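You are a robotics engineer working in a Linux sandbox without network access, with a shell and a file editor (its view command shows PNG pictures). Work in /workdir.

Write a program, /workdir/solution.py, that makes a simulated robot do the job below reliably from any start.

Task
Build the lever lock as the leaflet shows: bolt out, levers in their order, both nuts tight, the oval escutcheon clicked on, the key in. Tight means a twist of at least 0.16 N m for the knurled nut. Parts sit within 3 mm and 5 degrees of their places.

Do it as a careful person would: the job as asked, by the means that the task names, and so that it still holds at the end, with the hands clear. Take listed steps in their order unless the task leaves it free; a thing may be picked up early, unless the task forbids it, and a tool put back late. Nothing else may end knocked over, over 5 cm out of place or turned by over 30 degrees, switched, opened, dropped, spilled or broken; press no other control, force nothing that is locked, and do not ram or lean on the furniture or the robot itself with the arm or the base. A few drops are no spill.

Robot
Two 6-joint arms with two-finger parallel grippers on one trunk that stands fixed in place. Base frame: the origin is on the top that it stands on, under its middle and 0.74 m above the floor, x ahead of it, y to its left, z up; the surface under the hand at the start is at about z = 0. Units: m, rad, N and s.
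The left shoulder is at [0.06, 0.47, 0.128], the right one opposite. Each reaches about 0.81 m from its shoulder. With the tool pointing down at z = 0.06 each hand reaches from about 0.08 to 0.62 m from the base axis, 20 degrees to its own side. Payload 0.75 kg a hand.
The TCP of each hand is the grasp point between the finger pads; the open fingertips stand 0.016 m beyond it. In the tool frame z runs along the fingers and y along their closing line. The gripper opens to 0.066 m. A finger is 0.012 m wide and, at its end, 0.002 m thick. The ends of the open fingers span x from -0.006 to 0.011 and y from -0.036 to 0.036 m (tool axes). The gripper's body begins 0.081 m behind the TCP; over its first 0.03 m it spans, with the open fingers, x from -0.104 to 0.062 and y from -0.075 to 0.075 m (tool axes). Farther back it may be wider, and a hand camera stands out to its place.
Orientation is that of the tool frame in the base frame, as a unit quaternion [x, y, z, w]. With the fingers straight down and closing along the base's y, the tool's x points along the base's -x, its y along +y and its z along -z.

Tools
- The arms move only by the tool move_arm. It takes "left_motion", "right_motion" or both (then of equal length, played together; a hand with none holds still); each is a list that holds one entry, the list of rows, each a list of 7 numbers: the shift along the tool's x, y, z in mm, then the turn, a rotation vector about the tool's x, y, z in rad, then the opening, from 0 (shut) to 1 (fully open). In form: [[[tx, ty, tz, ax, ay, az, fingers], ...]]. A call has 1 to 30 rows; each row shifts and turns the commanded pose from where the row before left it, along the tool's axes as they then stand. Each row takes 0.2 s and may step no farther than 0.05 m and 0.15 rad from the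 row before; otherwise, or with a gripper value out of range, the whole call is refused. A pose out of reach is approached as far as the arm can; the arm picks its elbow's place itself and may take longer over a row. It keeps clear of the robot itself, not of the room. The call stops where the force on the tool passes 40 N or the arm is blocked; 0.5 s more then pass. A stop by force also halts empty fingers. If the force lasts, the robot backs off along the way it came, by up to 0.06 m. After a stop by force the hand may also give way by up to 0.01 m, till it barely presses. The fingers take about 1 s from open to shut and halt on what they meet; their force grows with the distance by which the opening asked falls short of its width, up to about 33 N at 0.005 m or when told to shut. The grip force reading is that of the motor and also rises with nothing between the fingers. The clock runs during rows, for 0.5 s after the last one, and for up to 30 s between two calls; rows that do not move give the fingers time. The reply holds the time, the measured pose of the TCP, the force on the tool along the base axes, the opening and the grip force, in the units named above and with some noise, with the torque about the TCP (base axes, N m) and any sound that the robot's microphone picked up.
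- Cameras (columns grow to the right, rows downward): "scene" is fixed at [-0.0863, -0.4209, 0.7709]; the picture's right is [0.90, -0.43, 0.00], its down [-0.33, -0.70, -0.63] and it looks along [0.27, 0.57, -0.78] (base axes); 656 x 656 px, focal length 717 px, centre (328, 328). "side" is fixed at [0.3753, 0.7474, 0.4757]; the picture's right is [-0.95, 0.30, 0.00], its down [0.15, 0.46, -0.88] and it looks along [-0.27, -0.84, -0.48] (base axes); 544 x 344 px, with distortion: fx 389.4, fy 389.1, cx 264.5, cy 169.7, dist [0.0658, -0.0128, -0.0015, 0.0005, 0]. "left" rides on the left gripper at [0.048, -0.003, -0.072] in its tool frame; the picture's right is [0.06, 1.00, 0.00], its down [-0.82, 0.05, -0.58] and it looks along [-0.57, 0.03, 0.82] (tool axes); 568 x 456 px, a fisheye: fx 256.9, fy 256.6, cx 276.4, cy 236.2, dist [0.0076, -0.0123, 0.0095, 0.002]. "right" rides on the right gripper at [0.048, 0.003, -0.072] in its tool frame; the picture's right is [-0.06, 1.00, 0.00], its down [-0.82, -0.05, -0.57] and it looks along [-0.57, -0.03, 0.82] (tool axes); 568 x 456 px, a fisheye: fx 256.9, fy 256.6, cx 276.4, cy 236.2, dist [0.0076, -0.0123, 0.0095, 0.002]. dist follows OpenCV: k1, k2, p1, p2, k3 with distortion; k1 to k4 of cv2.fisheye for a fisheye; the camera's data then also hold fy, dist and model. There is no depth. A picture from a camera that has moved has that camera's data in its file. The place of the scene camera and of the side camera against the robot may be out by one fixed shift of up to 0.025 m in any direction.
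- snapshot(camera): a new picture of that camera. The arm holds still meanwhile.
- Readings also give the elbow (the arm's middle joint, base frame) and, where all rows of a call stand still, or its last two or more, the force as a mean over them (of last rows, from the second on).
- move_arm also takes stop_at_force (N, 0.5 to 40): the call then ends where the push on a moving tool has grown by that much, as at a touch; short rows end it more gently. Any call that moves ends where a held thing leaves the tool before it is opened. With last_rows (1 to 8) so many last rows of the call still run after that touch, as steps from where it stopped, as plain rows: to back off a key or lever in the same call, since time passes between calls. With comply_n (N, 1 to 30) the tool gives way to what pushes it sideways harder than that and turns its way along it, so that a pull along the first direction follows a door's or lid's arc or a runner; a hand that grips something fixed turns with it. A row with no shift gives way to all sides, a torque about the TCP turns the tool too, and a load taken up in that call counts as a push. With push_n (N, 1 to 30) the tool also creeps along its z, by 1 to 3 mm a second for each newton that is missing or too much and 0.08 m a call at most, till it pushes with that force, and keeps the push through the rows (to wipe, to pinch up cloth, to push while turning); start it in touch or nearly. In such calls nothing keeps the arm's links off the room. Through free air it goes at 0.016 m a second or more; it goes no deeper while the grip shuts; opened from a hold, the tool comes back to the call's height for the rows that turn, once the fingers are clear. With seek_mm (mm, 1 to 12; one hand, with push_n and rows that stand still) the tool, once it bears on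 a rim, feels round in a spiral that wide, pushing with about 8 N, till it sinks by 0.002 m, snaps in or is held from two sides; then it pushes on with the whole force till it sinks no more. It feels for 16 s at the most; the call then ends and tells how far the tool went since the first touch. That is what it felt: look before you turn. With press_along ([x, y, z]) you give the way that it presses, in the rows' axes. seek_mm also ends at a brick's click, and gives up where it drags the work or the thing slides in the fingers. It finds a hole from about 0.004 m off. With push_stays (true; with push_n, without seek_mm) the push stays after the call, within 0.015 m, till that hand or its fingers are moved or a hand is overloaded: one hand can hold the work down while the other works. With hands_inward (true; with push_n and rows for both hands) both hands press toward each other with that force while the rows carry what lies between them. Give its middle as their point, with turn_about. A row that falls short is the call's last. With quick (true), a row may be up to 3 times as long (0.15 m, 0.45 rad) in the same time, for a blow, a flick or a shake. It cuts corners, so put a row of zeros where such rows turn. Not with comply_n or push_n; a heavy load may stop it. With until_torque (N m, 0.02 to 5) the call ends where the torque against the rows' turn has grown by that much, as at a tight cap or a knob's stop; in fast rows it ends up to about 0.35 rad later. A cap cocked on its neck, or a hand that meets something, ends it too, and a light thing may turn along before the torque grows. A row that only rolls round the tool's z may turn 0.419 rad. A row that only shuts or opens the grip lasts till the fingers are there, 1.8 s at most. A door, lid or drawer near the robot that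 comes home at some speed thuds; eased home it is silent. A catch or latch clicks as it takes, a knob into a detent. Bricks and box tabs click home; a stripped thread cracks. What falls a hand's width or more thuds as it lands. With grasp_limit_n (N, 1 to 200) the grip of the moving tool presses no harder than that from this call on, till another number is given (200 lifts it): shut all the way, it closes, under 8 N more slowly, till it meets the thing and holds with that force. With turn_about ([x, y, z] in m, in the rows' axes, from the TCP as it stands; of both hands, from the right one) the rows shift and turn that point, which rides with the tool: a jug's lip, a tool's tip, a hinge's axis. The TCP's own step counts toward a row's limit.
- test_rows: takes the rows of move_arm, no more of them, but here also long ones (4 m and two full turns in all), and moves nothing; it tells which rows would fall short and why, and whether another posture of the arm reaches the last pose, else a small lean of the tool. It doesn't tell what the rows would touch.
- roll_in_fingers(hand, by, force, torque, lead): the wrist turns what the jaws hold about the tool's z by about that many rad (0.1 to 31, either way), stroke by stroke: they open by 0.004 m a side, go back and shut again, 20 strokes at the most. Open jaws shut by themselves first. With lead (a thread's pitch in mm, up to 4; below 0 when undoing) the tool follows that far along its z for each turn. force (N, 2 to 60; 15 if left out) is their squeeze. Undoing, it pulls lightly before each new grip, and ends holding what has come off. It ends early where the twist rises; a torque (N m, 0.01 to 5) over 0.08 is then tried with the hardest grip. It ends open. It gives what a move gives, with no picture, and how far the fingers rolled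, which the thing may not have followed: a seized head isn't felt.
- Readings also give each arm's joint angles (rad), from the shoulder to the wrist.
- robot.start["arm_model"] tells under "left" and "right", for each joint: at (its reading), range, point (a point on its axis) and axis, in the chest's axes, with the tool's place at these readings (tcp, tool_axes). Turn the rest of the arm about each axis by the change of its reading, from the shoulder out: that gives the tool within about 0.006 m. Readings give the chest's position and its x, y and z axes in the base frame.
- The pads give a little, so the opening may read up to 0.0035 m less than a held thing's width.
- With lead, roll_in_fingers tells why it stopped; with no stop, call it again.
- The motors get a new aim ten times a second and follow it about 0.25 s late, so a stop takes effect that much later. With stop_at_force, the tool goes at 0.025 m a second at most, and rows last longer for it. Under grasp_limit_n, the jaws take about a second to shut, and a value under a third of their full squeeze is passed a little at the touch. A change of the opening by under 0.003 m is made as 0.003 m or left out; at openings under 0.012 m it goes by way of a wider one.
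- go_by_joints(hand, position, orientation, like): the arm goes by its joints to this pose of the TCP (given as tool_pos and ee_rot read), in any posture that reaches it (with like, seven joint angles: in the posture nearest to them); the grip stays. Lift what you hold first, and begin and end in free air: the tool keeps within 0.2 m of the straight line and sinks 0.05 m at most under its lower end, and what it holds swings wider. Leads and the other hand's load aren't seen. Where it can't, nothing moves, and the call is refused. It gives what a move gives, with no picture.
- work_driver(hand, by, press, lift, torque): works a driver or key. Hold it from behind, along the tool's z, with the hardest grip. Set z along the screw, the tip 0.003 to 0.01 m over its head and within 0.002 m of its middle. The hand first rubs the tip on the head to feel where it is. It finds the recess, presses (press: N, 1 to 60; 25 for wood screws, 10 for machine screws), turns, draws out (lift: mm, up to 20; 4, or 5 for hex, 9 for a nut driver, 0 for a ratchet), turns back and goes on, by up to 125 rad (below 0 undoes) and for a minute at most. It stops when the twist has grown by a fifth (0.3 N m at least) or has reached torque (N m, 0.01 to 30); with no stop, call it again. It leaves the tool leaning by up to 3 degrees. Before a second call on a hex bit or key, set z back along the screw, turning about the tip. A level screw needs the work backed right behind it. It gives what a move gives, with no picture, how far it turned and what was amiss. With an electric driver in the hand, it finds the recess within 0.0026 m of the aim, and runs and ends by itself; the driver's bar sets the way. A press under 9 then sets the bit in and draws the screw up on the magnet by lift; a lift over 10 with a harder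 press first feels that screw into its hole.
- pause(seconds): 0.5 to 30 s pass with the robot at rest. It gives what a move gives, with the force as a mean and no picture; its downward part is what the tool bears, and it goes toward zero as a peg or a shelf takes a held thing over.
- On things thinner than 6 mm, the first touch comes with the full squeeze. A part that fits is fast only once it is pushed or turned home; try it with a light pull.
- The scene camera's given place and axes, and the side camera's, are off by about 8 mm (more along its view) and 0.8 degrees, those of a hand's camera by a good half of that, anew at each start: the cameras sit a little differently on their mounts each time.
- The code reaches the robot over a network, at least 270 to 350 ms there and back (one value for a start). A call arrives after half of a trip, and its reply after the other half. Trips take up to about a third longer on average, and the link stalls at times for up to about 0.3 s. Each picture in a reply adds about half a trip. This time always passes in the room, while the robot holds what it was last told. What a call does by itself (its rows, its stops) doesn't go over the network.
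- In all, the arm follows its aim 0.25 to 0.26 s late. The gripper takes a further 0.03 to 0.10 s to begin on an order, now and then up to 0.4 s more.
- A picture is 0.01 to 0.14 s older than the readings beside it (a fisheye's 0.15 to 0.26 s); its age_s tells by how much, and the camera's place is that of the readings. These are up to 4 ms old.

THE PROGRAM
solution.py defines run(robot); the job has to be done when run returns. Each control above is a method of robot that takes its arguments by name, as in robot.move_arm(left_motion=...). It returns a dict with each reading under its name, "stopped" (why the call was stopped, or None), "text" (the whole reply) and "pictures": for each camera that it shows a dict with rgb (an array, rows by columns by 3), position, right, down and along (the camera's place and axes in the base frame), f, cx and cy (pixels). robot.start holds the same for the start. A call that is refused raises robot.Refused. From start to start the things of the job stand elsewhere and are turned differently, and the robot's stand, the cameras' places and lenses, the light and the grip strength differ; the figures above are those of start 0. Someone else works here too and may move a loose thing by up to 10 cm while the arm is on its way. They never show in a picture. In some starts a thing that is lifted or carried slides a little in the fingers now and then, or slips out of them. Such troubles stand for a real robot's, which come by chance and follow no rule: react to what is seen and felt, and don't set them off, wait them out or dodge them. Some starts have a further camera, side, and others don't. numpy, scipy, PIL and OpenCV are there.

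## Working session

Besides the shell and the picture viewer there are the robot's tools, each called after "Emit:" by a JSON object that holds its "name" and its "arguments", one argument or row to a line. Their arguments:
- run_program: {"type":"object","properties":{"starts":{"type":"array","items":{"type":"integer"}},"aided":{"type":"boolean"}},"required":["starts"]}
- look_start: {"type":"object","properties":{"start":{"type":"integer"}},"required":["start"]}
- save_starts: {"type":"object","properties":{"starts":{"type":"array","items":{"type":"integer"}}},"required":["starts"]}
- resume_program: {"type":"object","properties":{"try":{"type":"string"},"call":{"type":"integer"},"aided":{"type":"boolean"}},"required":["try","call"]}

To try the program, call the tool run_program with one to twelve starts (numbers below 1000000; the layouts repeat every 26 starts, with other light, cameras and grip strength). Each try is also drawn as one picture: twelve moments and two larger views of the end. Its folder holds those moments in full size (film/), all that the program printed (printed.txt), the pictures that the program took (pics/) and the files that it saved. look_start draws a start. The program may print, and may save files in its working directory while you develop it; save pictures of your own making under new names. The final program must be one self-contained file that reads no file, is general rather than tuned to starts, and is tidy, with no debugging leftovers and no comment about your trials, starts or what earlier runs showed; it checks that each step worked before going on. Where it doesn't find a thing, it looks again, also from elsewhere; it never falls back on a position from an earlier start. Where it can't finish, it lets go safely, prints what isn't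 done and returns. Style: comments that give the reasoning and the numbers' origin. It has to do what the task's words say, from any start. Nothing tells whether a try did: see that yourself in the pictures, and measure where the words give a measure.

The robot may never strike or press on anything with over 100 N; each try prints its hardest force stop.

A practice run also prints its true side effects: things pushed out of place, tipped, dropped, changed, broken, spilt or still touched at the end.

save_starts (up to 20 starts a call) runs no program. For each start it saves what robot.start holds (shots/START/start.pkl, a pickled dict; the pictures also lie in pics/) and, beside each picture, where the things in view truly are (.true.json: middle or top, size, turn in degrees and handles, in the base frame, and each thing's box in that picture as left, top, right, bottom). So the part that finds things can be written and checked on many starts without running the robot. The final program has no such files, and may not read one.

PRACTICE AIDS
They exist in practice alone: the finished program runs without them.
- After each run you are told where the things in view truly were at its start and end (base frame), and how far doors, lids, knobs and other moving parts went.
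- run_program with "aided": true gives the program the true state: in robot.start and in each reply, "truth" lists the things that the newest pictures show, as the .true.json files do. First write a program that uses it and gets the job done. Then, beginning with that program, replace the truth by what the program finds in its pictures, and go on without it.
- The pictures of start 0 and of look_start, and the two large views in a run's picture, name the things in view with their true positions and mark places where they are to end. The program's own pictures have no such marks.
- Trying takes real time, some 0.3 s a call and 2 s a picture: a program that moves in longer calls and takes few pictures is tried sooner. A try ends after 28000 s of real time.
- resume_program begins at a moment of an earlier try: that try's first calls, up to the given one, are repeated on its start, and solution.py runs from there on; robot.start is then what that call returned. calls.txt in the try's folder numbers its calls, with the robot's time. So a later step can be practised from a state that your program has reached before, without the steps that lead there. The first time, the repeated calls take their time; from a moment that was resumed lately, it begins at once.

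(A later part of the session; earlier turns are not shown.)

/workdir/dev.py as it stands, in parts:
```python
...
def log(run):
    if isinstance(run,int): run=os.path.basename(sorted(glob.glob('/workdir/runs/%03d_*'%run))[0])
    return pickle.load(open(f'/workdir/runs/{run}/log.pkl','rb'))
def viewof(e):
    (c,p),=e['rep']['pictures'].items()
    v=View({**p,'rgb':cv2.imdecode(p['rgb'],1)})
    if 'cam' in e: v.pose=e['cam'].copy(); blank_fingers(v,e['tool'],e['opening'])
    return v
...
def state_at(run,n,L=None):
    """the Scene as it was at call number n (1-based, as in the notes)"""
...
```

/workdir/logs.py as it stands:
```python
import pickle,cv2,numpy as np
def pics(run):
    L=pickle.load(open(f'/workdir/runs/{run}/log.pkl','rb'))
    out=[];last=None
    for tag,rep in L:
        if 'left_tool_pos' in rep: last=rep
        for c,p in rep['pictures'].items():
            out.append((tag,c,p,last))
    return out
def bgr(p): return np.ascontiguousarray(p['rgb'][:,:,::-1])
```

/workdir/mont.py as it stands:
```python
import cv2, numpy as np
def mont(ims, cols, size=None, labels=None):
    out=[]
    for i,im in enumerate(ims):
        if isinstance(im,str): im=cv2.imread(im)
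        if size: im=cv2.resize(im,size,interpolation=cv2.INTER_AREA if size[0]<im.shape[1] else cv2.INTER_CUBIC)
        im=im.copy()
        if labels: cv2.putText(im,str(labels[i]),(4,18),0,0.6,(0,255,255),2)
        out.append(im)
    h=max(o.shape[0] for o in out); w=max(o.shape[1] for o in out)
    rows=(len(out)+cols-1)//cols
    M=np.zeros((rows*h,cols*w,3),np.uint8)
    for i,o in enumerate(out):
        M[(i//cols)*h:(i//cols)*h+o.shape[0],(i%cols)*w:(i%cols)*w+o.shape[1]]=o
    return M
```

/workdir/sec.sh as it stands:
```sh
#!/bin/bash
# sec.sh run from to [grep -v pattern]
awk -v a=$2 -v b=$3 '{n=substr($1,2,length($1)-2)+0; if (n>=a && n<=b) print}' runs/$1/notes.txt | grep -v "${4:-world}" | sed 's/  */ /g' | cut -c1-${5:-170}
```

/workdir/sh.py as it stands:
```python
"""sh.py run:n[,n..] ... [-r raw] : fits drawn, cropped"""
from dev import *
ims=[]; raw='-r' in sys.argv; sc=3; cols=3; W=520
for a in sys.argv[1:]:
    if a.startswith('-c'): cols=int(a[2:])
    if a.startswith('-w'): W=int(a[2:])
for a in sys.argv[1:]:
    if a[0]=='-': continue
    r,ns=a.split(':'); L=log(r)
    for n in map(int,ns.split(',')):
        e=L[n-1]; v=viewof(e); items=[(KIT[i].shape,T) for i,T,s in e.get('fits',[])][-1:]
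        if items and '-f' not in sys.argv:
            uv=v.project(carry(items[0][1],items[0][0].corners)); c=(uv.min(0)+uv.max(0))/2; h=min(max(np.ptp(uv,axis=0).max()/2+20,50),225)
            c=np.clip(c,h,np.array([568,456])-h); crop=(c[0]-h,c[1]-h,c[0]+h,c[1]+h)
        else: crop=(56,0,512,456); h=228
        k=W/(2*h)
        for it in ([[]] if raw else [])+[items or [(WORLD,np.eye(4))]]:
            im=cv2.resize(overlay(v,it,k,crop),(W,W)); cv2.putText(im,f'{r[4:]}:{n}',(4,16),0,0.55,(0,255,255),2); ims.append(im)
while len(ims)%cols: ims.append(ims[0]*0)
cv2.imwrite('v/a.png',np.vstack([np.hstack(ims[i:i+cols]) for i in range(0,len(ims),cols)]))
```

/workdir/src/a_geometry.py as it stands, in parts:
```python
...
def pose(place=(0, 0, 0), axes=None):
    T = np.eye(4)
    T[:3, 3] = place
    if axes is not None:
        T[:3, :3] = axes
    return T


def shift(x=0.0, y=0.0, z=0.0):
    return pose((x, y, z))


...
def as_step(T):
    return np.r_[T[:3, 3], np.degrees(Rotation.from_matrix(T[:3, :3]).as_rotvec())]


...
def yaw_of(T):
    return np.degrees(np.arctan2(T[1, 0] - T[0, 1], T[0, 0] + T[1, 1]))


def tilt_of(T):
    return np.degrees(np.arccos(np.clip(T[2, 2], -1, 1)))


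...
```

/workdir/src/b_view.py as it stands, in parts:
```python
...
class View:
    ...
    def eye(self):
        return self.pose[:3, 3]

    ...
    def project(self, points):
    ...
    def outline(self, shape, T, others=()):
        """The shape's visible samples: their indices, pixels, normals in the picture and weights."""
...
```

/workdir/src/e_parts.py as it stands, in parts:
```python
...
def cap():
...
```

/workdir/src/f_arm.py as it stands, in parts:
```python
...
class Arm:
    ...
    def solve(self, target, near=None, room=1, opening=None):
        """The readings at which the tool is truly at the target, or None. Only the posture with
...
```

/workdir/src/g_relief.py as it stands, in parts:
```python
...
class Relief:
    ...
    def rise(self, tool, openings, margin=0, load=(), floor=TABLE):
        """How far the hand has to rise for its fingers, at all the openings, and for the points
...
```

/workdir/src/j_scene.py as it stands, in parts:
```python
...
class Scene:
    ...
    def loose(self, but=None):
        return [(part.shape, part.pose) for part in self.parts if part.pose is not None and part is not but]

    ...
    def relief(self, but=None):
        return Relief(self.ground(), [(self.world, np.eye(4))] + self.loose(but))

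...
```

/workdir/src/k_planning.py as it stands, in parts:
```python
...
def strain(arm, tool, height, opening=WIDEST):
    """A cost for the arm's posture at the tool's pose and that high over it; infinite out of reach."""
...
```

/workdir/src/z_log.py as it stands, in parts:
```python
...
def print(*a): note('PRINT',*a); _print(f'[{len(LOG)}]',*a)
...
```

```bash
cd /workdir && grep -n "=====\|PRINT" runs/020_start2/notes.txt runs/020_start15/notes.txt runs/020_start12/notes.txt | cut -c1-150
```

```text
runs/020_start2/notes.txt:51:[18] ===== cap 405 s
runs/020_start2/notes.txt:112:[60] ===== nut 818 s
runs/020_start2/notes.txt:202:[121] ===== escutcheon 1393 s
runs/020_start2/notes.txt:249:[154] ===== key 1546 s
runs/020_start2/notes.txt:303:[191] ===== nut 1686 s
runs/020_start2/notes.txt:456:[301] PRINT Trouble: the nut does not go in
runs/020_start15/notes.txt:66:[19] ===== cap 506 s
runs/020_start15/notes.txt:148:[83] ===== nut 981 s
runs/020_start15/notes.txt:292:[183] PRINT Trouble: the nut does not go in
runs/020_start15/notes.txt:380:[240] ===== escutcheon 2119 s
runs/020_start15/notes.txt:427:[272] ===== key 2239 s
runs/020_start15/notes.txt:437:[276] PRINT Trouble: the key is not where it was
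runs/020_start15/notes.txt:457:[288] PRINT Trouble: the key is not where it was
runs/020_start15/notes.txt:505:[320] ===== nut 2446 s
runs/020_start12/notes.txt:49:[20] ===== cap 440 s
runs/020_start12/notes.txt:110:[62] ===== nut 797 s
runs/020_start12/notes.txt:228:[145] ===== escutcheon 1451 s
runs/020_start12/notes.txt:279:[181] ===== key 1577 s
runs/020_start12/notes.txt:323:[210] ===== nut 1686 s
runs/020_start12/notes.txt:480:[332] PRINT BAD []
```

```bash
cd /workdir && cat > t.py <<'E'
from dev import *
sc=state_at('020_start10',109)
p=sc.parts[12]
for q in sc.parts: print(q.name, None if q.pose is None else (np.round(q.middle), round(yaw_of(q.pose)), round(tilt_of(q.pose))))
rel=sc.relief(p)
for al in p.alike:
  for h in p.grips[0].holds:
    t=p.pose@al@h
    print(as_step(t), [round(rel.rise(t,(31,33+s),1),1) for s in (16,10,5,3)], strain(sc.left,t,45,49), strain(sc.right,t,45,49))
print(sc.left.state[:3], sc.right.state[:3])
E
python3 t.py; python3 sh.py 020_start10:105,109 -f -c2 -w500
```

```text
spring comb (array([ 146., -170.,   -1.]), -62, 102)
ward block (array([-125., -263.,    9.]), -179, 0)
bolt (array([154., -66.,  10.]), -20, 8)
red lever (array([ 67., 147.,  12.]), 0, 0)
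white lever (array([-81., 146.,  12.]), 0, 0)
blue lever (array([ -7., 251.,  12.]), 0, 0)
black lever (array([ 66., 252.,  12.]), 0, 0)
green lever (array([-82., 251.,  12.]), 0, 0)
purple lever (array([ -8., 146.,  12.]), 0, 0)
cap None
nut (array([41., 49., 32.]), 0, 0)
nut (array([  16., -326.,   -5.]), -7, 180)
escutcheon (array([-107., -135.,   11.]), 90, 0)
key (array([ -86., -247.,   41.]), -1, 0)
[-106.58 -131.74   24.6   127.21 -127.35    0.  ] [np.float64(803.4), np.float64(803.4), np.float64(803.4), np.float64(803.4)] inf 2.8459121873917564e-08
[-106.58 -138.04   24.6   127.35  127.21   -0.  ] [np.float64(803.4), np.float64(803.4), np.float64(803.4), np.float64(803.4)] 2.8459121873917564e-08 inf
[-106.58 -138.04   24.6   127.35  127.21   -0.  ] [np.float64(803.4), np.float64(803.4), np.float64(803.4), np.float64(803.4)] 2.8459121873917564e-08 inf
[-106.58 -131.74   24.6   127.21 -127.35    0.  ] [np.float64(803.4), np.float64(803.4), np.float64(803.4), np.float64(803.4)] inf 2.8459121873917564e-08
[-213.65  -81.49  -12.89] [-198.45  -84.87   -9.26]
```

View /workdir/v/a.png

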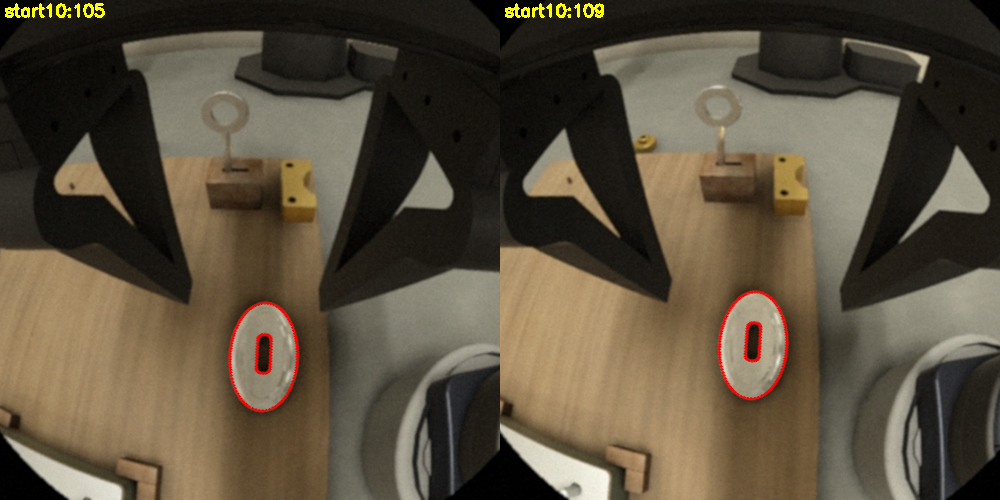

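```bash
cd /workdir && for s in 0 2 4 5 6 10 11 12 15 16 21; do echo "== $s"; awk '/===== cap/{f=1} /===== nut/{f=0} f' runs/020_start$s/notes.txt | awk '/-- lead_in/{g=1} g' | grep -B1 "hand cap" | grep -v "^--" | sed 's/  */ /g' | sed 's/ d \[[^]]*\]//' | cut -c1-130 | head -6; done
```

```text
== 0
[33] world 0.59 n26 jump [ 0.33 -0.61 1.14 0.19 -0.01 -0.03]
[33] hand cap 0.71 n381 seat [-0.2 0.26 19.65 -0.27 0.1 0.23] | err [-1.2 0.3 0.1] yaw 0.2 tilt 0.3/0
[38] world 0.50 n23 jump [-0.04 0.04 -0.05 0. -0.01 0. ]
[38] hand cap 0.70 n381 seat [-0.68 1.28 17.24 0.18 -0.03 -0.06] | err [-0.7 0.3 0.7] yaw -0.1 tilt 0.2/0
[40] world 0.55 n23 jump [ 0.07 -0.02 0.1 0. 0.02 -0.01]
[40] hand cap 0.71 n380 seat [-0.27 -0.27 16.17 -0.19 0. 0.14] | err [-1.3 0.8 0.7] yaw 0.1 tilt 0.2/0
== 2
[32] world 0.67 n33 jump [ 0.12 -0.64 0.67 0.13 -0.03 -0.03]
[32] hand cap 0.72 n375 seat [-1.65 -0.16 19.71 -0.3 0.19 -0.29] | err [-0.6 0.9 0.2] yaw -0.3 tilt 0.4/0
[37] world 0.54 n36 jump [ 0.09 -0.01 0.03 -0.01 0.02 0. ]
[37] hand cap 0.72 n375 seat [ 0.36 -0.77 16.42 -0.22 -0.11 -0.01] | err [-0.7 0.3 0.9] yaw -0.0 tilt 0.2/0
[39] world 0.61 n41 jump [ 0.17 0. -0.04 -0.01 0.03 0.03]
[39] hand cap 0.72 n375 seat [ 1.09 -2.43 13.19 -0.78 -0.55 0.05] | err [0. 0.7 0.7] yaw 0.0 tilt 1.0/1
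== 4
[31] world 0.43 n37 jump [ 1.49 -0.13 0.47 0.05 0.12 -0.06]
[31] hand cap 0.71 n376 seat [ 1.86 -0.04 24.54 -0.23 -0.38 -0.29] | err [-0.2 -0. 1. ] yaw -0.3 tilt 0.4/1
[36] world 0.61 n29 jump [-0. 0.18 -0.01 -0.01 0. -0.01]
[36] hand cap 0.70 n376 seat [ 0.24 -1.13 15.41 -0.28 -0.1 -0.07] | err [ 0.2 -0.1 0.9] yaw -0.1 tilt 0.3/0
[40] world 0.55 n28 jump [-0.04 0.01 0.01 0.01 0.01 0.01]
[40] hand cap 0.71 n376 seat [ 0.33 -0.27 15.79 -0.09 -0.07 0.22] | err [ 0.3 -0.3 1.3] yaw 0.2 tilt 0.1/0
== 5
[29] world 0.53 n32 jump [ 0.8 -0.83 1.23 0.2 -0.01 -0.07]
[29] hand cap 0.71 n377 seat [ 1.53 0.89 19.86 -0.14 0.08 -0.16] | err [-0.5 3.9 0.4] yaw -0.2 tilt 0.2/0
[34] world 0.45 n27 jump [-0.16 0.02 -0.11 -0.01 -0.02 0.01]
[34] hand cap 0.70 n377 seat [-0.94 0.25 17.1 0.06 0.17 -0.13] | err [0.1 3.2 0.6] yaw -0.1 tilt 0.2/0
[36] world 0.55 n29 jump [ 0. 0.13 -0.14 -0.04 0.02 0.01]
[36] hand cap 0.70 n377 seat [ 0.07 -0.76 16. -0.13 -0.03 0.09] | err [0.1 3.3 0.5] yaw 0.1 tilt 0.1/0
== 6
[35] world 0.62 n35 jump [ 1.77 -0.14 0.97 0.1 0.09 -0.14]
[35] hand cap 0.71 n385 seat [ 0.49 2.87 18.42 0.24 0.17 0.22] | err [-0.5 -0.2 0.9] yaw 0.2 tilt 0.3/0
[40] world 0.41 n31 jump [ 0.02 -0.13 0.13 0.05 0.01 0. ]
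[40] hand cap 0.71 n386 seat [-0.84 -0.27 17.99 -0.32 0.12 0.12] | err [-0.8 -0.2 1.5] yaw 0.1 tilt 0.3/0
[42] world 0.65 n38 jump [ 0.13 -0.05 -0.04 0.02 0.05 0.04]
[42] hand cap 0.70 n383 seat [ 0.34 0.24 6.65 -0.03 -0.11 0.15] | err [-0.7 -0.8 1.2] yaw 0.2 tilt 0.1/0
== 10
[30] world 0.50 n35 jump [ 0.06 -0.07 0.36 0.03 -0.01 -0.02]
[30] hand cap 0.71 n380 seat [-0.08 0.98 20.82 -0.19 0.28 -0.2 ] | err [-0. 0. 1.3] yaw -0.2 tilt 0.3/0
[35] world 0.54 n32 jump [ 0.08 -0.06 -0. -0.01 -0.02 -0.05]
[35] hand cap 0.71 n380 seat [-0.13 0.74 16.04 0.13 0.17 -0.06] | err [-0.1 -0.3 1.5] yaw -0.1 tilt 0.2/0
[37] world 0.62 n46 jump [ 0.12 -0.27 0.16 0.03 0.02 0.05]
[37] hand cap 0.70 n376 seat [ 0.6 -0.7 6.45 -0.18 -0.11 -0.01] | err [-0.4 0.3 0.9] yaw -0.0 tilt 0.2/0
== 11
[60] world 0.57 n30 jump [-0.22 -0.48 0.86 0.15 -0.05 0. ]
[60] hand cap 0.70 n384 seat [-0.54 0.14 18.46 -0.23 -0.19 -0.17] | err [-1.6 0.2 1. ] yaw -0.2 tilt 0.3/0
[65] world 0.56 n31 jump [ 0.01 -0.03 0.09 0.02 0.01 -0.01]
[65] hand cap 0.70 n384 seat [-0.19 0.52 15.43 0.03 0.08 0.02] | err [-1.2 0.5 0.9] yaw 0.0 tilt 0.1/0
[67] world 0.63 n39 jump [ 0.52 0.16 -0.38 -0.05 0.02 -0.09]
[67] hand cap 0.70 n379 seat [-0.14 0.73 7.94 -0.11 0.05 0.06] | err [-0.1 -0.3 0.4] yaw 0.1 tilt 0.1/0
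== 12
[34] world 0.63 n37 jump [ 0.54 -0.02 0.89 0.08 0.03 0. ]
[34] hand cap 0.71 n386 seat [-1.56 1.11 21.22 -0.18 -0. 0.08] | err [-0.6 0.1 0.7] yaw 0.1 tilt 0.2/0
[38] world 0.64 n34 jump [ 0.07 -0. 0.1 0.02 0.02 0. ]
[38] hand cap 0.71 n387 seat [-0.13 0.04 17.17 -0.06 0.21 0.08] | err [-0.1 0. 0.7] yaw 0.1 tilt 0.2/0
[40] world 0.63 n34 jump [ 0.34 0.11 -0.17 -0.01 0.05 0.04]
[40] hand cap 0.70 n385 seat [ 1.64 -2.11 13.41 -0.9 -0.87 0.14] | err [-0.5 0. 0.9] yaw 0.1 tilt 1.3/1
== 15
[32] world 0.44 n30 jump [ 0.09 -1.27 1.47 0.27 -0.09 -0.05]
[32] hand cap 0.70 n381 seat [ 1.63 1.42 21.83 -0.29 -0.09 0.02] | err [-0.4 1.5 -0.7] yaw 0.0 tilt 0.3/1
[37] world 0.44 n29 jump [ 0.06 0.02 -0.02 -0.01 0.01 0.01]
[37] hand cap 0.70 n381 seat [-0.36 0.58 15.7 0.17 0.01 -0.13] | err [-0.4 1.6 0.2] yaw -0.1 tilt 0.2/0
[38] move 9.7 miss [ 1.89 -2.89 6.05] 0.95deg F [-0.5, -1.7, 2.5] open 39.3
[39] hand cap 0.70 n381 seat [ 2.11 -3.17 12.41 -0.85 -0.62 0.15] | err [-1. 0.9 -0.1] yaw 0.1 tilt 1.0/1
== 16
[32] world 0.54 n34 jump [ 1.08 -0.1 1.38 0.17 0.05 -0.02]
[32] hand cap 0.69 n388 seat [ 0.12 0.59 19.21 -0.43 -0.23 0.29] | err [-0.9 0.6 0.7] yaw 0.3 tilt 0.5/1
[37] world 0.53 n29 jump [ 0.01 -0.03 0.02 0. 0.02 0.02]
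[37] hand cap 0.68 n388 seat [-0.31 0.02 15.96 -0.02 0.06 0.1 ] | err [-1.3 1. 0.5] yaw 0.1 tilt 0.1/0
[39] world 0.62 n38 jump [ 0.02 0.01 -0.01 -0. 0.04 0.01]
[39] hand cap 0.69 n383 seat [ 0.46 -0.95 7.46 -0.08 -1.36 -0.07] | err [ 0.3 -0.9 1. ] yaw -0.1 tilt 1.4/2
== 21
[31] world 0.58 n32 jump [ 0.24 -0.39 1.1 0.15 -0.03 -0.02]
[31] hand cap 0.73 n379 seat [-0.96 0.09 21.46 -0.13 0.19 -0.06] | err [0.1 2.1 1. ] yaw -0.1 tilt 0.2/0
[36] world 0.57 n31 jump [ 0.11 -0.05 0.03 0.02 0.02 0.02]
[36] hand cap 0.72 n379 seat [-0.1 -0.35 16.6 -0.22 0.03 -0.04] | err [-0.1 2.7 1.1] yaw -0.0 tilt 0.2/0
[38] world 0.62 n39 jump [ 0.15 0.06 -0.14 -0.05 0.02 0.01]
[38] hand cap 0.73 n379 seat [ 2.27 -2.53 13.61 -0.95 -0.75 -0.01] | err [0.2 2.6 1.1] yaw -0.0 tilt 1.2/1
```

```bash
cd /workdir && ./sec.sh 020_start15 100 135 'world\|examine' 170
```

```text
[100] hand nut 0.73 n61 d [ 0.11 0.02 -0.16 -0.07 0.24 0.03] seat [ -41.5 -153.77 -12.03 -0.13 -0.41 -0.38] | err [-0.5 -1.8 -0. ] yaw -134.4 tilt 0.4/1
[101] move 9.1 miss [ 0.22 0.26 -0.79] 0.37deg F [0.5, -1.6, -0.7] open 22.7
[102] move 5.2 miss [-0.08 -0.93 1.53] 0.19deg F [0.9, -0.4, 1.9] open 22.7
[103] grip 33.4 -> 33.8 0.1
[104] move 35.0 miss [-0.59 -0.76 -7.16] 0.78deg F [1.6, 3.1, -0.9] open 33.8
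[105] grip 66.0 -> 65.8 0.1
[105] -- find
[107] move 476.1 miss [-2.58 0.04 -4.09] 2.24deg F [0.5, 1.3, -0.8] open 65.8
[108] move 431.0 miss [ 5.13 2.57 -8.68] 1.11deg F [-0.3, 0.1, 0.5] open 66.0
[109] inspect nut True [ -5.3 -104.5 7. ] y0 t0
[109] take left 7.1 lean 0 [ 0. 0. 22.5 0. 180. 0. ] 39.4 None 0.6s
[109] -- pick
[110] move 12.0 miss [ 0.91 0.98 -5.51] 0.68deg F [1.2, -1.9, -0.5] open 39.0
[111] track nut 0.74 n87 d [-0.18 -0.07 -0.28 -0.37 0.04 -1.01] | err [-0.2 0.6 -0.3] yaw 105.3 tilt 0.4/0
[111] rating 1.04
[112] move 27.8 miss [0.38 0.51 3.44] 0.36deg F [-1.1, 0.6, -0.6] open 39.0
[113] track nut 0.77 n84 d [-0.18 0.05 0.04 -0.07 -0.15 -0.02] | err [-0.1 0.8 -0.3] yaw 105.3 tilt 0.2/0
[114] move 14.7 miss [0.33 0.36 0.63] 0.25deg F [0.0, 1.1, 0.3] open 39.0
[115] grip 0 -> 21.3 33.1
[116] move 20.0 miss [-0.78 1.53 -5.18] 0.63deg F [0.4, -0.4, -1.4] open 21.3
[117] hand nut 0.63 n58 d [-0.18 -0.08 0.18 -0.01 1.57 0. ] seat [ -47.58 -152.54 -10.08 -1.8 -0.41 -120.7 ] | err [ 0.6 0.6 -0.1] yaw 110.3 tilt 1.5/1
[117] -- lead_in
[118] move 161.9 miss [-1.52 -0.81 1.15] 0.54deg F [0.0, 0.1, -1.6] open 21.3
[119] hand nut 0.82 n59 d [ 0.03 -0.02 -0.3 -0.01 0.02 -0.09] seat [ -0.91 -0.73 19.15 -0.01 -0.64 -149.62] | err [ 0.1 0.3 -0.8] yaw 110.4 tilt 0.5/2
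[120] move 5.3 miss [-0.58 0.95 0.76] 0.18deg F [-0.9, 1.5, -0.6] open 21.3
[121] move 1.3 miss [0.12 0.15 0.26] 0.17deg F [-0.5, 0.0, -0.2] open 21.3
[122] hand nut 0.83 n58 d [ 0.05 0.02 -0.01 0. -0.05 -0.02] seat [ -0.1 0.38 14.04 -0.07 0.09 -150.11] | err [-0.1 0.4 -1. ] yaw 110.9 tilt 0.1/2
[123] move 8.5 miss [ 0.69 -0.98 4.39] 0.40deg F [-1.0, 0.6, 5.2] open 21.3
[124] hand nut 0.83 n58 d [-0.03 0. 0.07 0.03 0.05 -0.04] seat [ 0.77 -1.06 9.95 0.35 -0.42 -150.13] | err [-0.3 -0. -1. ] yaw 110.9 tilt 0.4/2
[124] -- wiggle
[126] move 6.1 miss [ 1.12 -0.86 6.06] 0.72deg F [-0.4, 2.0, 3.3] open 21.3
[127] hand nut 0.83 n59 d [ 0.04 0.01 -0.08 -0.04 0.07 0.04] seat [ 1.18 -1. 9.91 0.22 -0.87 -150.04] | err [ 0.1 0.1 -1.1] yaw 111.0 tilt 0.7/2
[127] -- wiggle
[129] move 6.1 miss [ 1.46 -0.79 5.63] 0.52deg F [-1.0, 2.0, 8.4] open 21.3
[130] hand nut 0.82 n60 d [-0.03 -0.01 0.01 0.04 0.09 -0.01] seat [ 1.57 -1.03 9.76 0.35 -0.66 -149.94] | err [-0.5 1. -1.2] yaw 111.1 tilt 0.5/2
[131] move 4.2 miss [-0.48 0.9 -0.83] 0.15deg F [0.5, -0.7, -1.6] open 21.3
[132] hand nut 0.82 n59 d [-0.03 -0.03 0.05 -0.09 -0.03 -0.02] seat [ 1.13 -0.18 13.37 0.33 -0.42 -150. ] | err [ 0.1 0.9 -0.6] yaw 111.0 tilt 0.4/2
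[133] move 1.2 miss [-0.18 0.73 0.67] 0.25deg F [-0.6, 1.7, -1.8] open 21.3
[134] move 1.0 miss [ 0.01 -0.28 0.67] 0.24deg F [-0.8, 0.8, -0.3] open 21.3
[135] hand nut 0.84 n60 d [ 0.01 -0.01 -0.04 -0.01 0.04 -0.01] seat [ 0. -0.15 14.51 -0.03 -0.08 -150.22] | err [ 0. 0.9 -0.5] yaw 110.8 tilt 0.1/2
```

```bash
cd /workdir && cat > t.py <<'E'
from dev import *
for run,n in (('020_start5',34),('020_start6',40)):
    L=log(run); sc=state_at(run,n,L); e=L[n-1]; v=viewof(e); arm=sc.left; cap=sc.parts[9]; hold=e['hold']
    hov=cap.pose.copy()
    print(run, as_step(e['tool']))
    for off in [(0,0,0),(50,0,0),(-50,0,0),(0,50,0),(0,-50,0),(75,0,0),(-75,0,0),(0,75,0),(0,-75,0),(40,40,0),(-40,40,0),(40,-40,0),(-40,-40,0),(0,0,40),(30,0,20),(-30,0,20)]:
        cap.pose=shift(*off)@hov; v.pose=shift(*off)@e['cam']
        idx,px,nn,w=v.outline(sc.world,np.eye(4),sc.loose())
        P=sc.world.points[idx]
        at=(v.project(P+0.05*np.eye(4,3)[:,None])*nn).sum(2); ac=(at[:3]-at[3]).T/0.05
        J=np.c_[ac,np.radians(np.cross(P,ac))]
        H=J.T@(J*(0.5*w)[:,None])+np.diag(1/np.array([3,3,3,1,1,1.])**2)
        print(off,int(w.sum()),np.sqrt(np.diag(np.linalg.inv(H))), arm.solve(cap.pose@hold) is not None)
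E
python3 t.py
```

```text
020_start5 [ -19.79    8.18   61.63 -179.71    0.16   -0.06]
(0, 0, 0) 28 [0.48 0.55 0.58 0.53 0.24 0.5 ] True
(50, 0, 0) 151 [1.07 0.58 1.05 0.58 0.22 0.67] True
(-50, 0, 0) 44 [0.42 0.18 0.31 0.42 0.29 0.34] True
(0, 50, 0) 214 [0.24 0.34 0.3  0.14 0.26 0.3 ] True
(0, -50, 0) 225 [0.12 0.19 0.23 0.11 0.16 0.14] True
(75, 0, 0) 202 [0.4  0.41 0.34 0.22 0.17 0.24] True
(-75, 0, 0) 75 [0.33 0.19 0.36 0.22 0.32 0.15] True
(0, 75, 0) 261 [0.16 0.43 0.31 0.11 0.28 0.31] True
(0, -75, 0) 287 [0.09 0.14 0.18 0.09 0.18 0.14] True
(40, 40, 0) 209 [0.18 0.19 0.19 0.23 0.16 0.21] True
(-40, 40, 0) 145 [0.27 0.31 0.36 0.21 0.34 0.35] True
(40, -40, 0) 242 [0.11 0.14 0.17 0.13 0.16 0.15] True
(-40, -40, 0) 153 [0.3  0.13 0.34 0.33 0.19 0.28] True
(0, 0, 40) 36 [1.35 0.74 0.96 0.13 0.81 0.5 ] True
(30, 0, 20) 88 [0.16 0.49 0.7  0.12 0.28 0.23] True
(-30, 0, 20) 151 [0.11 0.16 0.28 0.15 0.21 0.14] True
020_start6 [-20.84   7.75  62.9  179.77   0.21   0.38]
(0, 0, 0) 31 [0.47 0.45 0.61 0.16 0.28 0.46] True
(50, 0, 0) 171 [0.32 0.57 0.33 0.12 0.17 0.27] True
(-50, 0, 0) 80 [0.29 0.18 0.31 0.14 0.19 0.15] True
(0, 50, 0) 255 [0.2  0.29 0.28 0.11 0.22 0.24] True
(0, -50, 0) 256 [0.12 0.19 0.24 0.09 0.15 0.12] True
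(75, 0, 0) 198 [0.31 0.63 0.27 0.11 0.18 0.16] True
(-75, 0, 0) 124 [0.23 0.11 0.25 0.15 0.22 0.11] True
(0, 75, 0) 337 [0.12 0.31 0.24 0.1  0.19 0.19] True
(0, -75, 0) 335 [0.09 0.14 0.17 0.07 0.15 0.11] True
(40, 40, 0) 222 [0.17 0.19 0.2  0.12 0.17 0.17] True
(-40, 40, 0) 227 [0.12 0.21 0.22 0.1  0.16 0.14] True
(40, -40, 0) 259 [0.12 0.14 0.18 0.1  0.16 0.14] True
(-40, -40, 0) 181 [0.19 0.11 0.21 0.12 0.15 0.13] True
(0, 0, 40) 47 [1.18 0.57 0.85 0.12 0.72 0.54] True
(30, 0, 20) 99 [0.16 0.35 0.59 0.1  0.25 0.23] True
(-30, 0, 20) 248 [0.09 0.12 0.23 0.09 0.17 0.09] True
```

```bash
cd /workdir && for s in 12 16 4; do echo "== $s"; awk '/===== key/{f=1;print;next} /===== nut/{f=0} f' runs/020_start$s/notes.txt | grep -v world | sed 's/  */ /g' | cut -c1-165 ; done
```

```text
== 12
[181] ===== key 1577 s
[181] take left 11.7 lean 15 [ 0. 0.32 83.37 119.27 119.27 -15.7 ] 44 None 0.2s
[181] -- pick
[183] move 270.4 miss [ 2.16 1.04 -2.55] 0.85deg F [-0.3, 3.3, -0.2] open 43.8
[184] track key 0.71 n136 d [ 2.25 -1.89 -0.94 -1.15 -1.78 -0.08] | err [-0. -1.7 -1. ] yaw 0.3 tilt 2.1/2
[184] rating 0.54
[185] move 31.1 miss [-0.29 0.05 -9.45] 0.47deg F [-0.1, 0.9, -1.9] open 43.8
[186] move 9.5 miss [ 0.33 -2.09 -0.09] 0.19deg F [0.9, -4.8, 0.0] open 43.8
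[187] track key 0.62 n145 d [ 1.16 -1.42 -0.1 -1.26 -1.83 0.07] | err [-0.2 -2.2 -1.1] yaw 0.4 tilt 2.2/2
[188] move 11.5 miss [-0.71 0.44 -0.85] 0.20deg F [0.0, -0.7, -0.5] open 43.8
[189] grip 0 -> 26.8 32.9
[190] move 40.0 miss [-0.17 -0.37 1.23] 0.45deg F [0.8, -1.4, 0.5] open 26.8
[191] hand key 0.55 n150 d [-0.08 0.36 -0.08 1.67 0.91 -1.01] seat [ -66.4 -261.09 39.35 -1.03 -2.08 -0.25] | err [-0.9 -1.3 -0.7] yaw -0.2 tilt 2.3/2
[191] -- lead_in
[192] move 268.8 miss [-2.9 0.1 1.53] 0.90deg F [0.9, -1.7, 0.9] open 26.8
[193] hand key 0.66 n150 d [ 0.16 0.13 -0.25 0.32 -0.14 0.02] seat [-2.01 -0.09 44.51 -0.57 -0.13 0.21] | err [-0.1 -0.7 -1.5] yaw 0.2 tilt 0.6/0
[194] move 6.0 miss [ 0.21 1.25 -1.42] 0.24deg F [-0.3, 0.4, -1.5] open 26.8
[195] move 1.9 miss [ 0.74 -0.16 1.32] 0.16deg F [-1.2, 0.0, -0.6] open 26.8
[196] move 1.5 miss [-0.04 -0.66 0.1 ] 0.27deg F [0.0, -1.0, 0.1] open 26.8
[197] hand key 0.70 n150 d [-0.09 -0.01 0.09 -0.06 0.2 0.04] seat [-0.12 -1.36 39.19 -0.44 0.06 -0.08] | err [-0.1 -1. -1.8] yaw -0.1 tilt 0.4/0
[198] move 0.8 miss [-0.89 0.32 -1.53] 0.29deg F [-0.3, 0.5, -0.3] open 26.8
[199] move 1.8 miss [-0.28 -0.5 0.87] 0.33deg F [0.1, 1.2, -0.6] open 26.8
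[200] hand key 0.69 n150 d [ 0.01 -0.02 -0.05 -0.02 0.01 -0.02] seat [-0.27 -0.66 39.81 -0.21 -0.15 -0.13] | err [-0.4 -1.5 -2.2] yaw -0.1 tilt 0.3/0
[201] move 10.8 miss [-0.7 -0.22 -0.31] 0.31deg F [1.4, -0.5, -0.1] open 26.8
[202] hand key 0.64 n133 d [ 0.04 0.12 -0.08 0.26 -0.04 -0.23] seat [-0.17 -0.71 28.81 -0.18 -0.31 0.08] | err [ 0.6 -0.6 -1.2] yaw 0.1 tilt 0.4/0
[203] move 8.8 miss [ 0.14 -0.11 0.51] 0.09deg F [0.4, -1.5, -1.0] open 26.8
[204] hand key 0.68 n127 d [-0.17 -0.1 0.05 -0.15 0.84 0.25] seat [-0.15 -1.06 20.53 -0.85 0.2 0.19] | err [ 0. -1.4 -1.5] yaw 0.2 tilt 0.9/1
[205] move 20.5 miss [-0.37 -0.98 -0.13] 0.13deg F [1.1, -1.4, 0.1] open 26.8
[206] hand key 0.70 n96 d [-0.34 0.02 0.19 0.1 0.92 0.09] seat [-0.06 -1.92 -0.09 -0.84 -0.14 0.09] | err [-0.2 -1.3 -1.1] yaw 0.1 tilt 0.9/0
[207] grip 31 -> 30.8 0.0
[208] move 35.0 miss [ 0.06 0.57 -0.67] 0.28deg F [-0.8, 0.8, -1.5] open 30.8
[209] grip 66.0 -> 65.8 0.0
[209] -- check_seat
[210] track key 0.65 n107 d [ 0.46 -0.71 -0.51 -0.8 -1.15 0.1 ] | err [ 0.6 -0.1 -0.5] yaw 0.1 tilt 1.4/0
== 16
[146] ===== key 1362 s
[146] take left 12.0 lean 15 [ 0. 0.32 83.37 119.27 119.27 -15.7 ] 44 None 0.3s
[146] -- pick
[147] move 265.6 miss [ 1.81 -1.24 -3.12] 0.63deg F [0.5, -4.4, 0.8] open 43.9
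[148] track key 0.72 n132 d [ 1.55 -2.14 -1.31 -1. -1.73 -1.18] | err [-4.7 -0.3 -0.8] yaw -1.1 tilt 2.0/2
[148] rating 0.71
[149] move 30.5 miss [-0.19 1.12 -7.58] 0.71deg F [1.6, -5.2, -0.3] open 43.9
[150] move 7.7 miss [ 0.71 0.01 -1.53] 0.15deg F [2.2, -6.3, 0.5] open 43.9
[151] track key 0.58 n141 d [ 1.18 -1.66 -0.49 -1.19 -1.78 0.34] | err [-4.9 -1.1 -1.3] yaw -0.8 tilt 2.1/2
[152] move 10.5 miss [ 1.4 -0.89 4.4 ] 0.43deg F [1.0, -4.1, 0.2] open 43.9
[153] move 4.7 miss [ 0.51 1.43 -1.76] 0.36deg F [0.2, 1.5, -1.3] open 43.9
[154] move 2.3 miss [ 0.2 -0.49 2.23] 0.21deg F [-0.3, -2.1, -0.4] open 43.9
[155] move 2.3 miss [ 0.17 -0.29 -1.65] 0.26deg F [0.3, -2.1, 0.1] open 43.9
[156] grip 0 -> 26.8 33.3
[157] move 40.0 miss [-0.06 1.26 3.89] 0.10deg F [-0.4, 1.9, -1.6] open 26.8
[158] hand key 0.51 n143 d [-0.39 0.12 -0.2 1.01 0.68 -0.63] seat [ -66.89 -260.27 40.14 -0.85 -1.14 0.02] | err [-5.1 -0.3 -0.9] yaw -1.0 tilt 1.4/1
[158] -- lead_in
[159] move 268.0 miss [-2.25 -0.69 0.32] 0.80deg F [-0.4, -1.5, -1.1] open 26.8
[160] hand key 0.59 n143 d [-0. 0.03 -0.1 0.09 0.02 -0.19] seat [-1.65 -0.97 43.51 -0.61 0.41 0.27] | err [ 0.8 -1.3 -2.5] yaw -0.7 tilt 0.7/1
[161] move 4.6 miss [ 0.29 1.17 -1.16] 0.12deg F [0.7, -0.6, -1.2] open 26.8
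[162] move 1.7 miss [-1. 1.6 -1.59] 0.39deg F [-1.1, 0.3, -0.8] open 26.8
[163] move 2.5 miss [-0.38 0.28 -0.58] 0.29deg F [0.4, 0.5, -1.1] open 26.8
[164] hand key 0.59 n143 d [-0.17 0.02 0.2 0. 0.22 0.1 ] seat [-0.82 -0.08 38.55 -0.14 0.28 0.25] | err [ 0.6 -1.8 -1.5] yaw -0.7 tilt 0.3/0
[165] move 9.6 miss [ 0.19 -0.94 0.24] 0.17deg F [1.3, -0.4, -0.4] open 26.8
[166] hand key 0.62 n128 d [ 0.14 -0.09 -0.2 -0.11 -0.22 -0.1 ] seat [ 0.34 -0.9 29.15 0.21 -0.03 -0.2 ] | err [ 0.5 -1.9 -1.8] yaw -1.2 tilt 0.2/0
[167] move 9.2 miss [ 0.52 -1.41 1.22] 0.28deg F [0.5, -0.2, -0.5] open 26.8
[168] hand key 0.67 n123 d [-0.04 0.06 0.03 0.06 0.08 0.05] seat [ 0.45 -1.34 21.19 -0.17 0.08 -0.07] | err [ 0.7 -2. -1.8] yaw -1.1 tilt 0.2/0
[169] move 21.2 miss [ 0.13 -1.62 0.68] 0.52deg F [-0.1, -1.5, -0.3] open 26.8
[170] hand key 0.64 n95 d [-0.04 -0.02 0.27 -0.01 -0.47 0.18] seat [ 0.37 -1.42 1.09 0.24 0.06 -0.25] | err [ 0.4 -2.6 -1.9] yaw 0.7 tilt 0.2/1
[171] grip 31 -> 30.8 0.0
[172] move 35.0 miss [ 0.75 1.5 -0.3 ] 0.27deg F [-0.2, 1.4, -0.2] open 30.8
[173] grip 66.0 -> 65.7 0.1
[173] -- check_seat
[174] track key 0.54 n104 d [ 1.5 -0.8 0.21 -0.82 -2.68 0.05] | err [ 0.5 -1.2 0.2] yaw 1.0 tilt 2.8/2
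== 4
[181] ===== key 1717 s
[181] take left 11.9 lean 15 [ -0. 0.32 83.37 119.27 119.27 -15.7 ] 44 None 0.4s
[181] -- pick
[182] move 264.4 miss [ 2.48 -0.99 -5.35] 1.16deg F [-0.4, 2.9, -0.9] open 43.8
[183] track key 0.72 n129 d [ 0.34 -1.87 -1.35 -0.74 -1.63 0.94] | err [-0. -1.6 -1.2] yaw -0.1 tilt 1.8/2
[183] rating 0.75
[184] move 29.9 miss [ 0.93 0.22 -7.28] 0.18deg F [1.2, -7.1, 1.0] open 43.8
[185] move 7.3 miss [ 0.03 -0.13 1.82] 0.30deg F [1.8, -5.1, 0.5] open 43.8
[186] track key 0.63 n139 d [ 1.65 -1.24 -0.36 -0.75 -1.92 0.28] | err [ 0.2 -2.3 -1.6] yaw 0.2 tilt 2.1/2
[187] move 14.1 miss [-0.01 -0.78 2.49] 0.23deg F [1.1, -2.2, 1.1] open 43.8
[188] move 2.6 miss [-0.31 0.5 -0.62] 0.23deg F [-0.4, -0.6, -0.9] open 43.8
[189] grip 0 -> 26.9 33.1
[190] move 40.0 miss [-0.39 0.22 2.18] 0.26deg F [0.5, -1.8, 0.4] open 26.9
[191] hand key 0.47 n145 d [ 0.35 -0.05 -0.25 1.16 -0.39 -1. ] seat [ -66.4 -259.78 37.6 0.35 -1.33 -0.81] | err [-0.4 -1. -1.4] yaw -0.8 tilt 1.4/3
[191] -- lead_in
[192] move 269.2 miss [-0.97 0.01 0.68] 1.03deg F [0.1, 0.0, -0.9] open 26.9
[193] hand key 0.57 n143 d [-0.41 0.16 -0.24 0.4 1.6 0.15] seat [-0.04 -1.73 43.84 -2.46 -0.07 0.8 ] | err [-0.1 -0.9 -2.2] yaw -0.2 tilt 2.5/4
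[194] move 5.1 miss [-1.48 2.78 -2.25] 0.43deg F [-0.8, 0.6, -1.2] open 26.9
[195] move 3.9 miss [-0.86 0.27 -0.84] 0.36deg F [0.7, 0.0, -1.1] open 26.9
[196] move 1.2 miss [-1.26 0.88 1.66] 0.21deg F [-1.2, 1.4, -0.3] open 26.9
[197] move 2.3 miss [ 0.72 -1.02 0.24] 0.33deg F [1.0, -2.2, 0.2] open 26.9
[198] hand key 0.59 n140 d [-0.5 0.02 0.39 -0.1 1.07 0.15] seat [ 0.89 -2.33 39.51 -1.34 0.02 0.31] | err [-0.1 -1.4 -2.5] yaw 0.3 tilt 1.3/1
[199] move 1.1 miss [-1.03 -0.35 0.05] 0.12deg F [0.3, 0.7, -0.8] open 26.9
[200] move 1.1 miss [-0.53 -0.55 -0.25] 0.09deg F [0.4, 0.7, -1.2] open 26.9
[201] hand key 0.62 n140 d [-0.04 0.02 0.03 0.03 0.06 0.09] seat [-0.6 -0.7 38.76 -0.08 0.07 0.08] | err [ 0.5 -0.6 -2.2] yaw 1.1 tilt 0.1/0
[202] move 0.8 miss [ 0.12 -0.08 1.28] 0.23deg F [-0.3, -0.5, -1.3] open 26.9
[203] hand key 0.61 n140 d [ 0.11 -0.08 -0.12 -0.19 -0.18 -0.11] seat [ 0.3 -0.12 40.13 0.13 -0.06 -0.17] | err [ 0.3 -1.2 -2.9] yaw 0.8 tilt 0.1/1
[204] move 11.1 miss [ 0.31 -1.16 -0.56] 0.18deg F [1.4, -2.0, 1.2] open 26.9
[205] hand key 0.63 n125 d [ 0.03 0.04 -0.04 0.14 -0.04 0.05] seat [ 0.43 -1.2 28.24 -0.09 -0.13 0.12] | err [ 0.3 -1.1 -2.8] yaw 0.1 tilt 0.2/1
[206] move 8.3 miss [ 0.36 -1.34 0.43] 0.23deg F [0.4, -0.8, -0.5] open 26.9
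[207] hand key 0.69 n120 d [-0.06 0.01 0.1 0.08 0.01 -0.02] seat [ 0.45 -1.61 20.55 -0.22 0.03 0.01] | err [ 0.5 -1.4 -2.5] yaw 1.0 tilt 0.2/1
[208] move 20.6 miss [ 0.52 -1.2 2.36] 0.42deg F [0.6, -1.3, -0.1] open 26.9
[209] hand key 0.66 n95 d [ 0.15 -0.06 -0.08 -0.28 -0.52 0.13] seat [ 0.07 -1.06 2.33 0.19 0.29 0.28] | err [ 0.3 -1.2 -2.7] yaw 0.3 tilt 0.3/1
[209] -- wiggle
[211] move 4.1 miss [-0.07 -0.92 2.14] 0.52deg F [-0.2, -0.8, -0.1] open 26.9
[212] hand key 0.66 n94 d [-0.03 0.01 0.02 0.07 0.08 0.01] seat [-0.05 -1.27 0.46 -0.47 -0.16 0.15] | err [-0.2 -0.9 -2.5] yaw 1.1 tilt 0.5/1
[213] grip 31 -> 30.7 0.2
[214] move 35.0 miss [ 0.49 -1.62 -0.63] 0.68deg F [1.2, -1.3, -0.8] open 30.7
[215] grip 66.0 -> 65.8 0.0
[215] -- check_seat
[216] track key 0.63 n104 d [ 1.68 -0.85 -0.4 -0.69 -3.11 0.15] | err [ 0.4 -0.4 -0.5] yaw 0.1 tilt 3.2/2
[217] move 15.9 miss [0.64 1.65 0.13] 0.36deg F [-1.9, 1.3, -0.4] open 65.8
[218] track key 0.66 n194 d [ 1.57 -1. -0.26 -0.91 -3.02 -0.02] | err [ 0.4 -0.3 -0.3] yaw -0.0 tilt 3.2/2
[220] move 11.1 miss [-1.28 -1.66 1.72] 0.59deg F [-0.5, -1.0, -1.0] open 65.8
[221] track key 0.61 n272 d [ 1.56 -0.7 -0.57 -0.56 -2.97 -0.09] | err [ 0.4 -0.3 -0.6] yaw -0.1 tilt 3.0/2
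```

```bash
cd /workdir && for s in 0 2 4 5 6 10 11 12 15 16 21; do echo "== $s"; grep "rolled\|STOPPED roll\|-- screw_down\|PRINT.*nut\|track nut" runs/020_start$s/notes.txt | awk '/screw_down/{f=1; printf "\n  "} /rolled/{printf "r%s/%s ", $3, $4; g=1} /STOPPED/{printf "<%s %s %s> ", $5,$6,$NF} /PRINT/{printf "%s ", $0} /track nut/{if(g){s=$0; sub(/.*err/,"",s); sub(/yaw.*/,"",s); gsub(/ +/," ",s); g=0}}' ; echo; done
```

```text
== 0

  r16.755/6 r15.708/6 <twist at for> r7.261/5 <twist at for> r0.995/2 
== 2

  r16.581/6 r19.024/7 <twist at for> r3.211/3 <twist at for> r1.85/3 [301] PRINT Trouble: the nut does not go in 
  r16.93/6 r15.708/6 <twist at for> r8.255/6 
== 4

  r16.581/6 r13.666/7 <twist at for> r9.931/6 r1.798/4 <twist at for> r3.264/5 <twist at for> r1.693/3 
  r16.93/6 r15.708/6 <twist at for> r5.637/4 
== 5

  r19.722/7 r16.982/8 <twist at for> r2.496/4 <twist at for> r2.251/4 
== 6

  r16.755/7 r13.84/7 <twist at for> r7.819/5 <twist at for> r1.99/3 
  r17.104/6 r18.85/7 <twist at for> r4.922/5 <grip shut nothing> r1.065/2 <grip shut nothing> r2.513/4 <jaws are nothing> r0.0/0 [357] PRINT Trouble: the nut does not come tight 
  <twist at for> r1.466/3 
== 10

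  r16.755/6 r15.708/6 <twist at for> r5.952/4 <twist at for> r0.995/2 
== 11

  r16.755/6 r15.708/7 <twist at for> r5.986/6 <twist at for> r2.583/3 
== 12

  r16.581/6 r15.708/6 <twist at for> r5.829/4 <twist at for> r0.07/2 
  r16.93/6 r15.708/6 <twist at for> r7.33/5 <twist at for> r0.733/2 
== 15
[183] PRINT Trouble: the nut does not go in 
  r16.581/6 r12.566/7 <twist at for> r9.128/5 <twist at for> r1.065/2 
  r16.93/6 
== 16

  r16.581/6 r15.882/6 <twist at for> r7.191/5 <twist at for> r0.733/2 
  r16.93/6 r15.708/6 <twist at for> r7.592/5 <twist at for> r2.531/4 
== 21

  r16.581/6 r15.708/6 <twist at for> r6.562/5 <grip shut nothing> r1.396/2 <twist at for> r1.763/3 <grip shut nothing> r1.326/3 [236] PRINT Trouble: the nut does not come tight 
  <twist at for> r2.059/3 <twist at for> r1.815/4 
```

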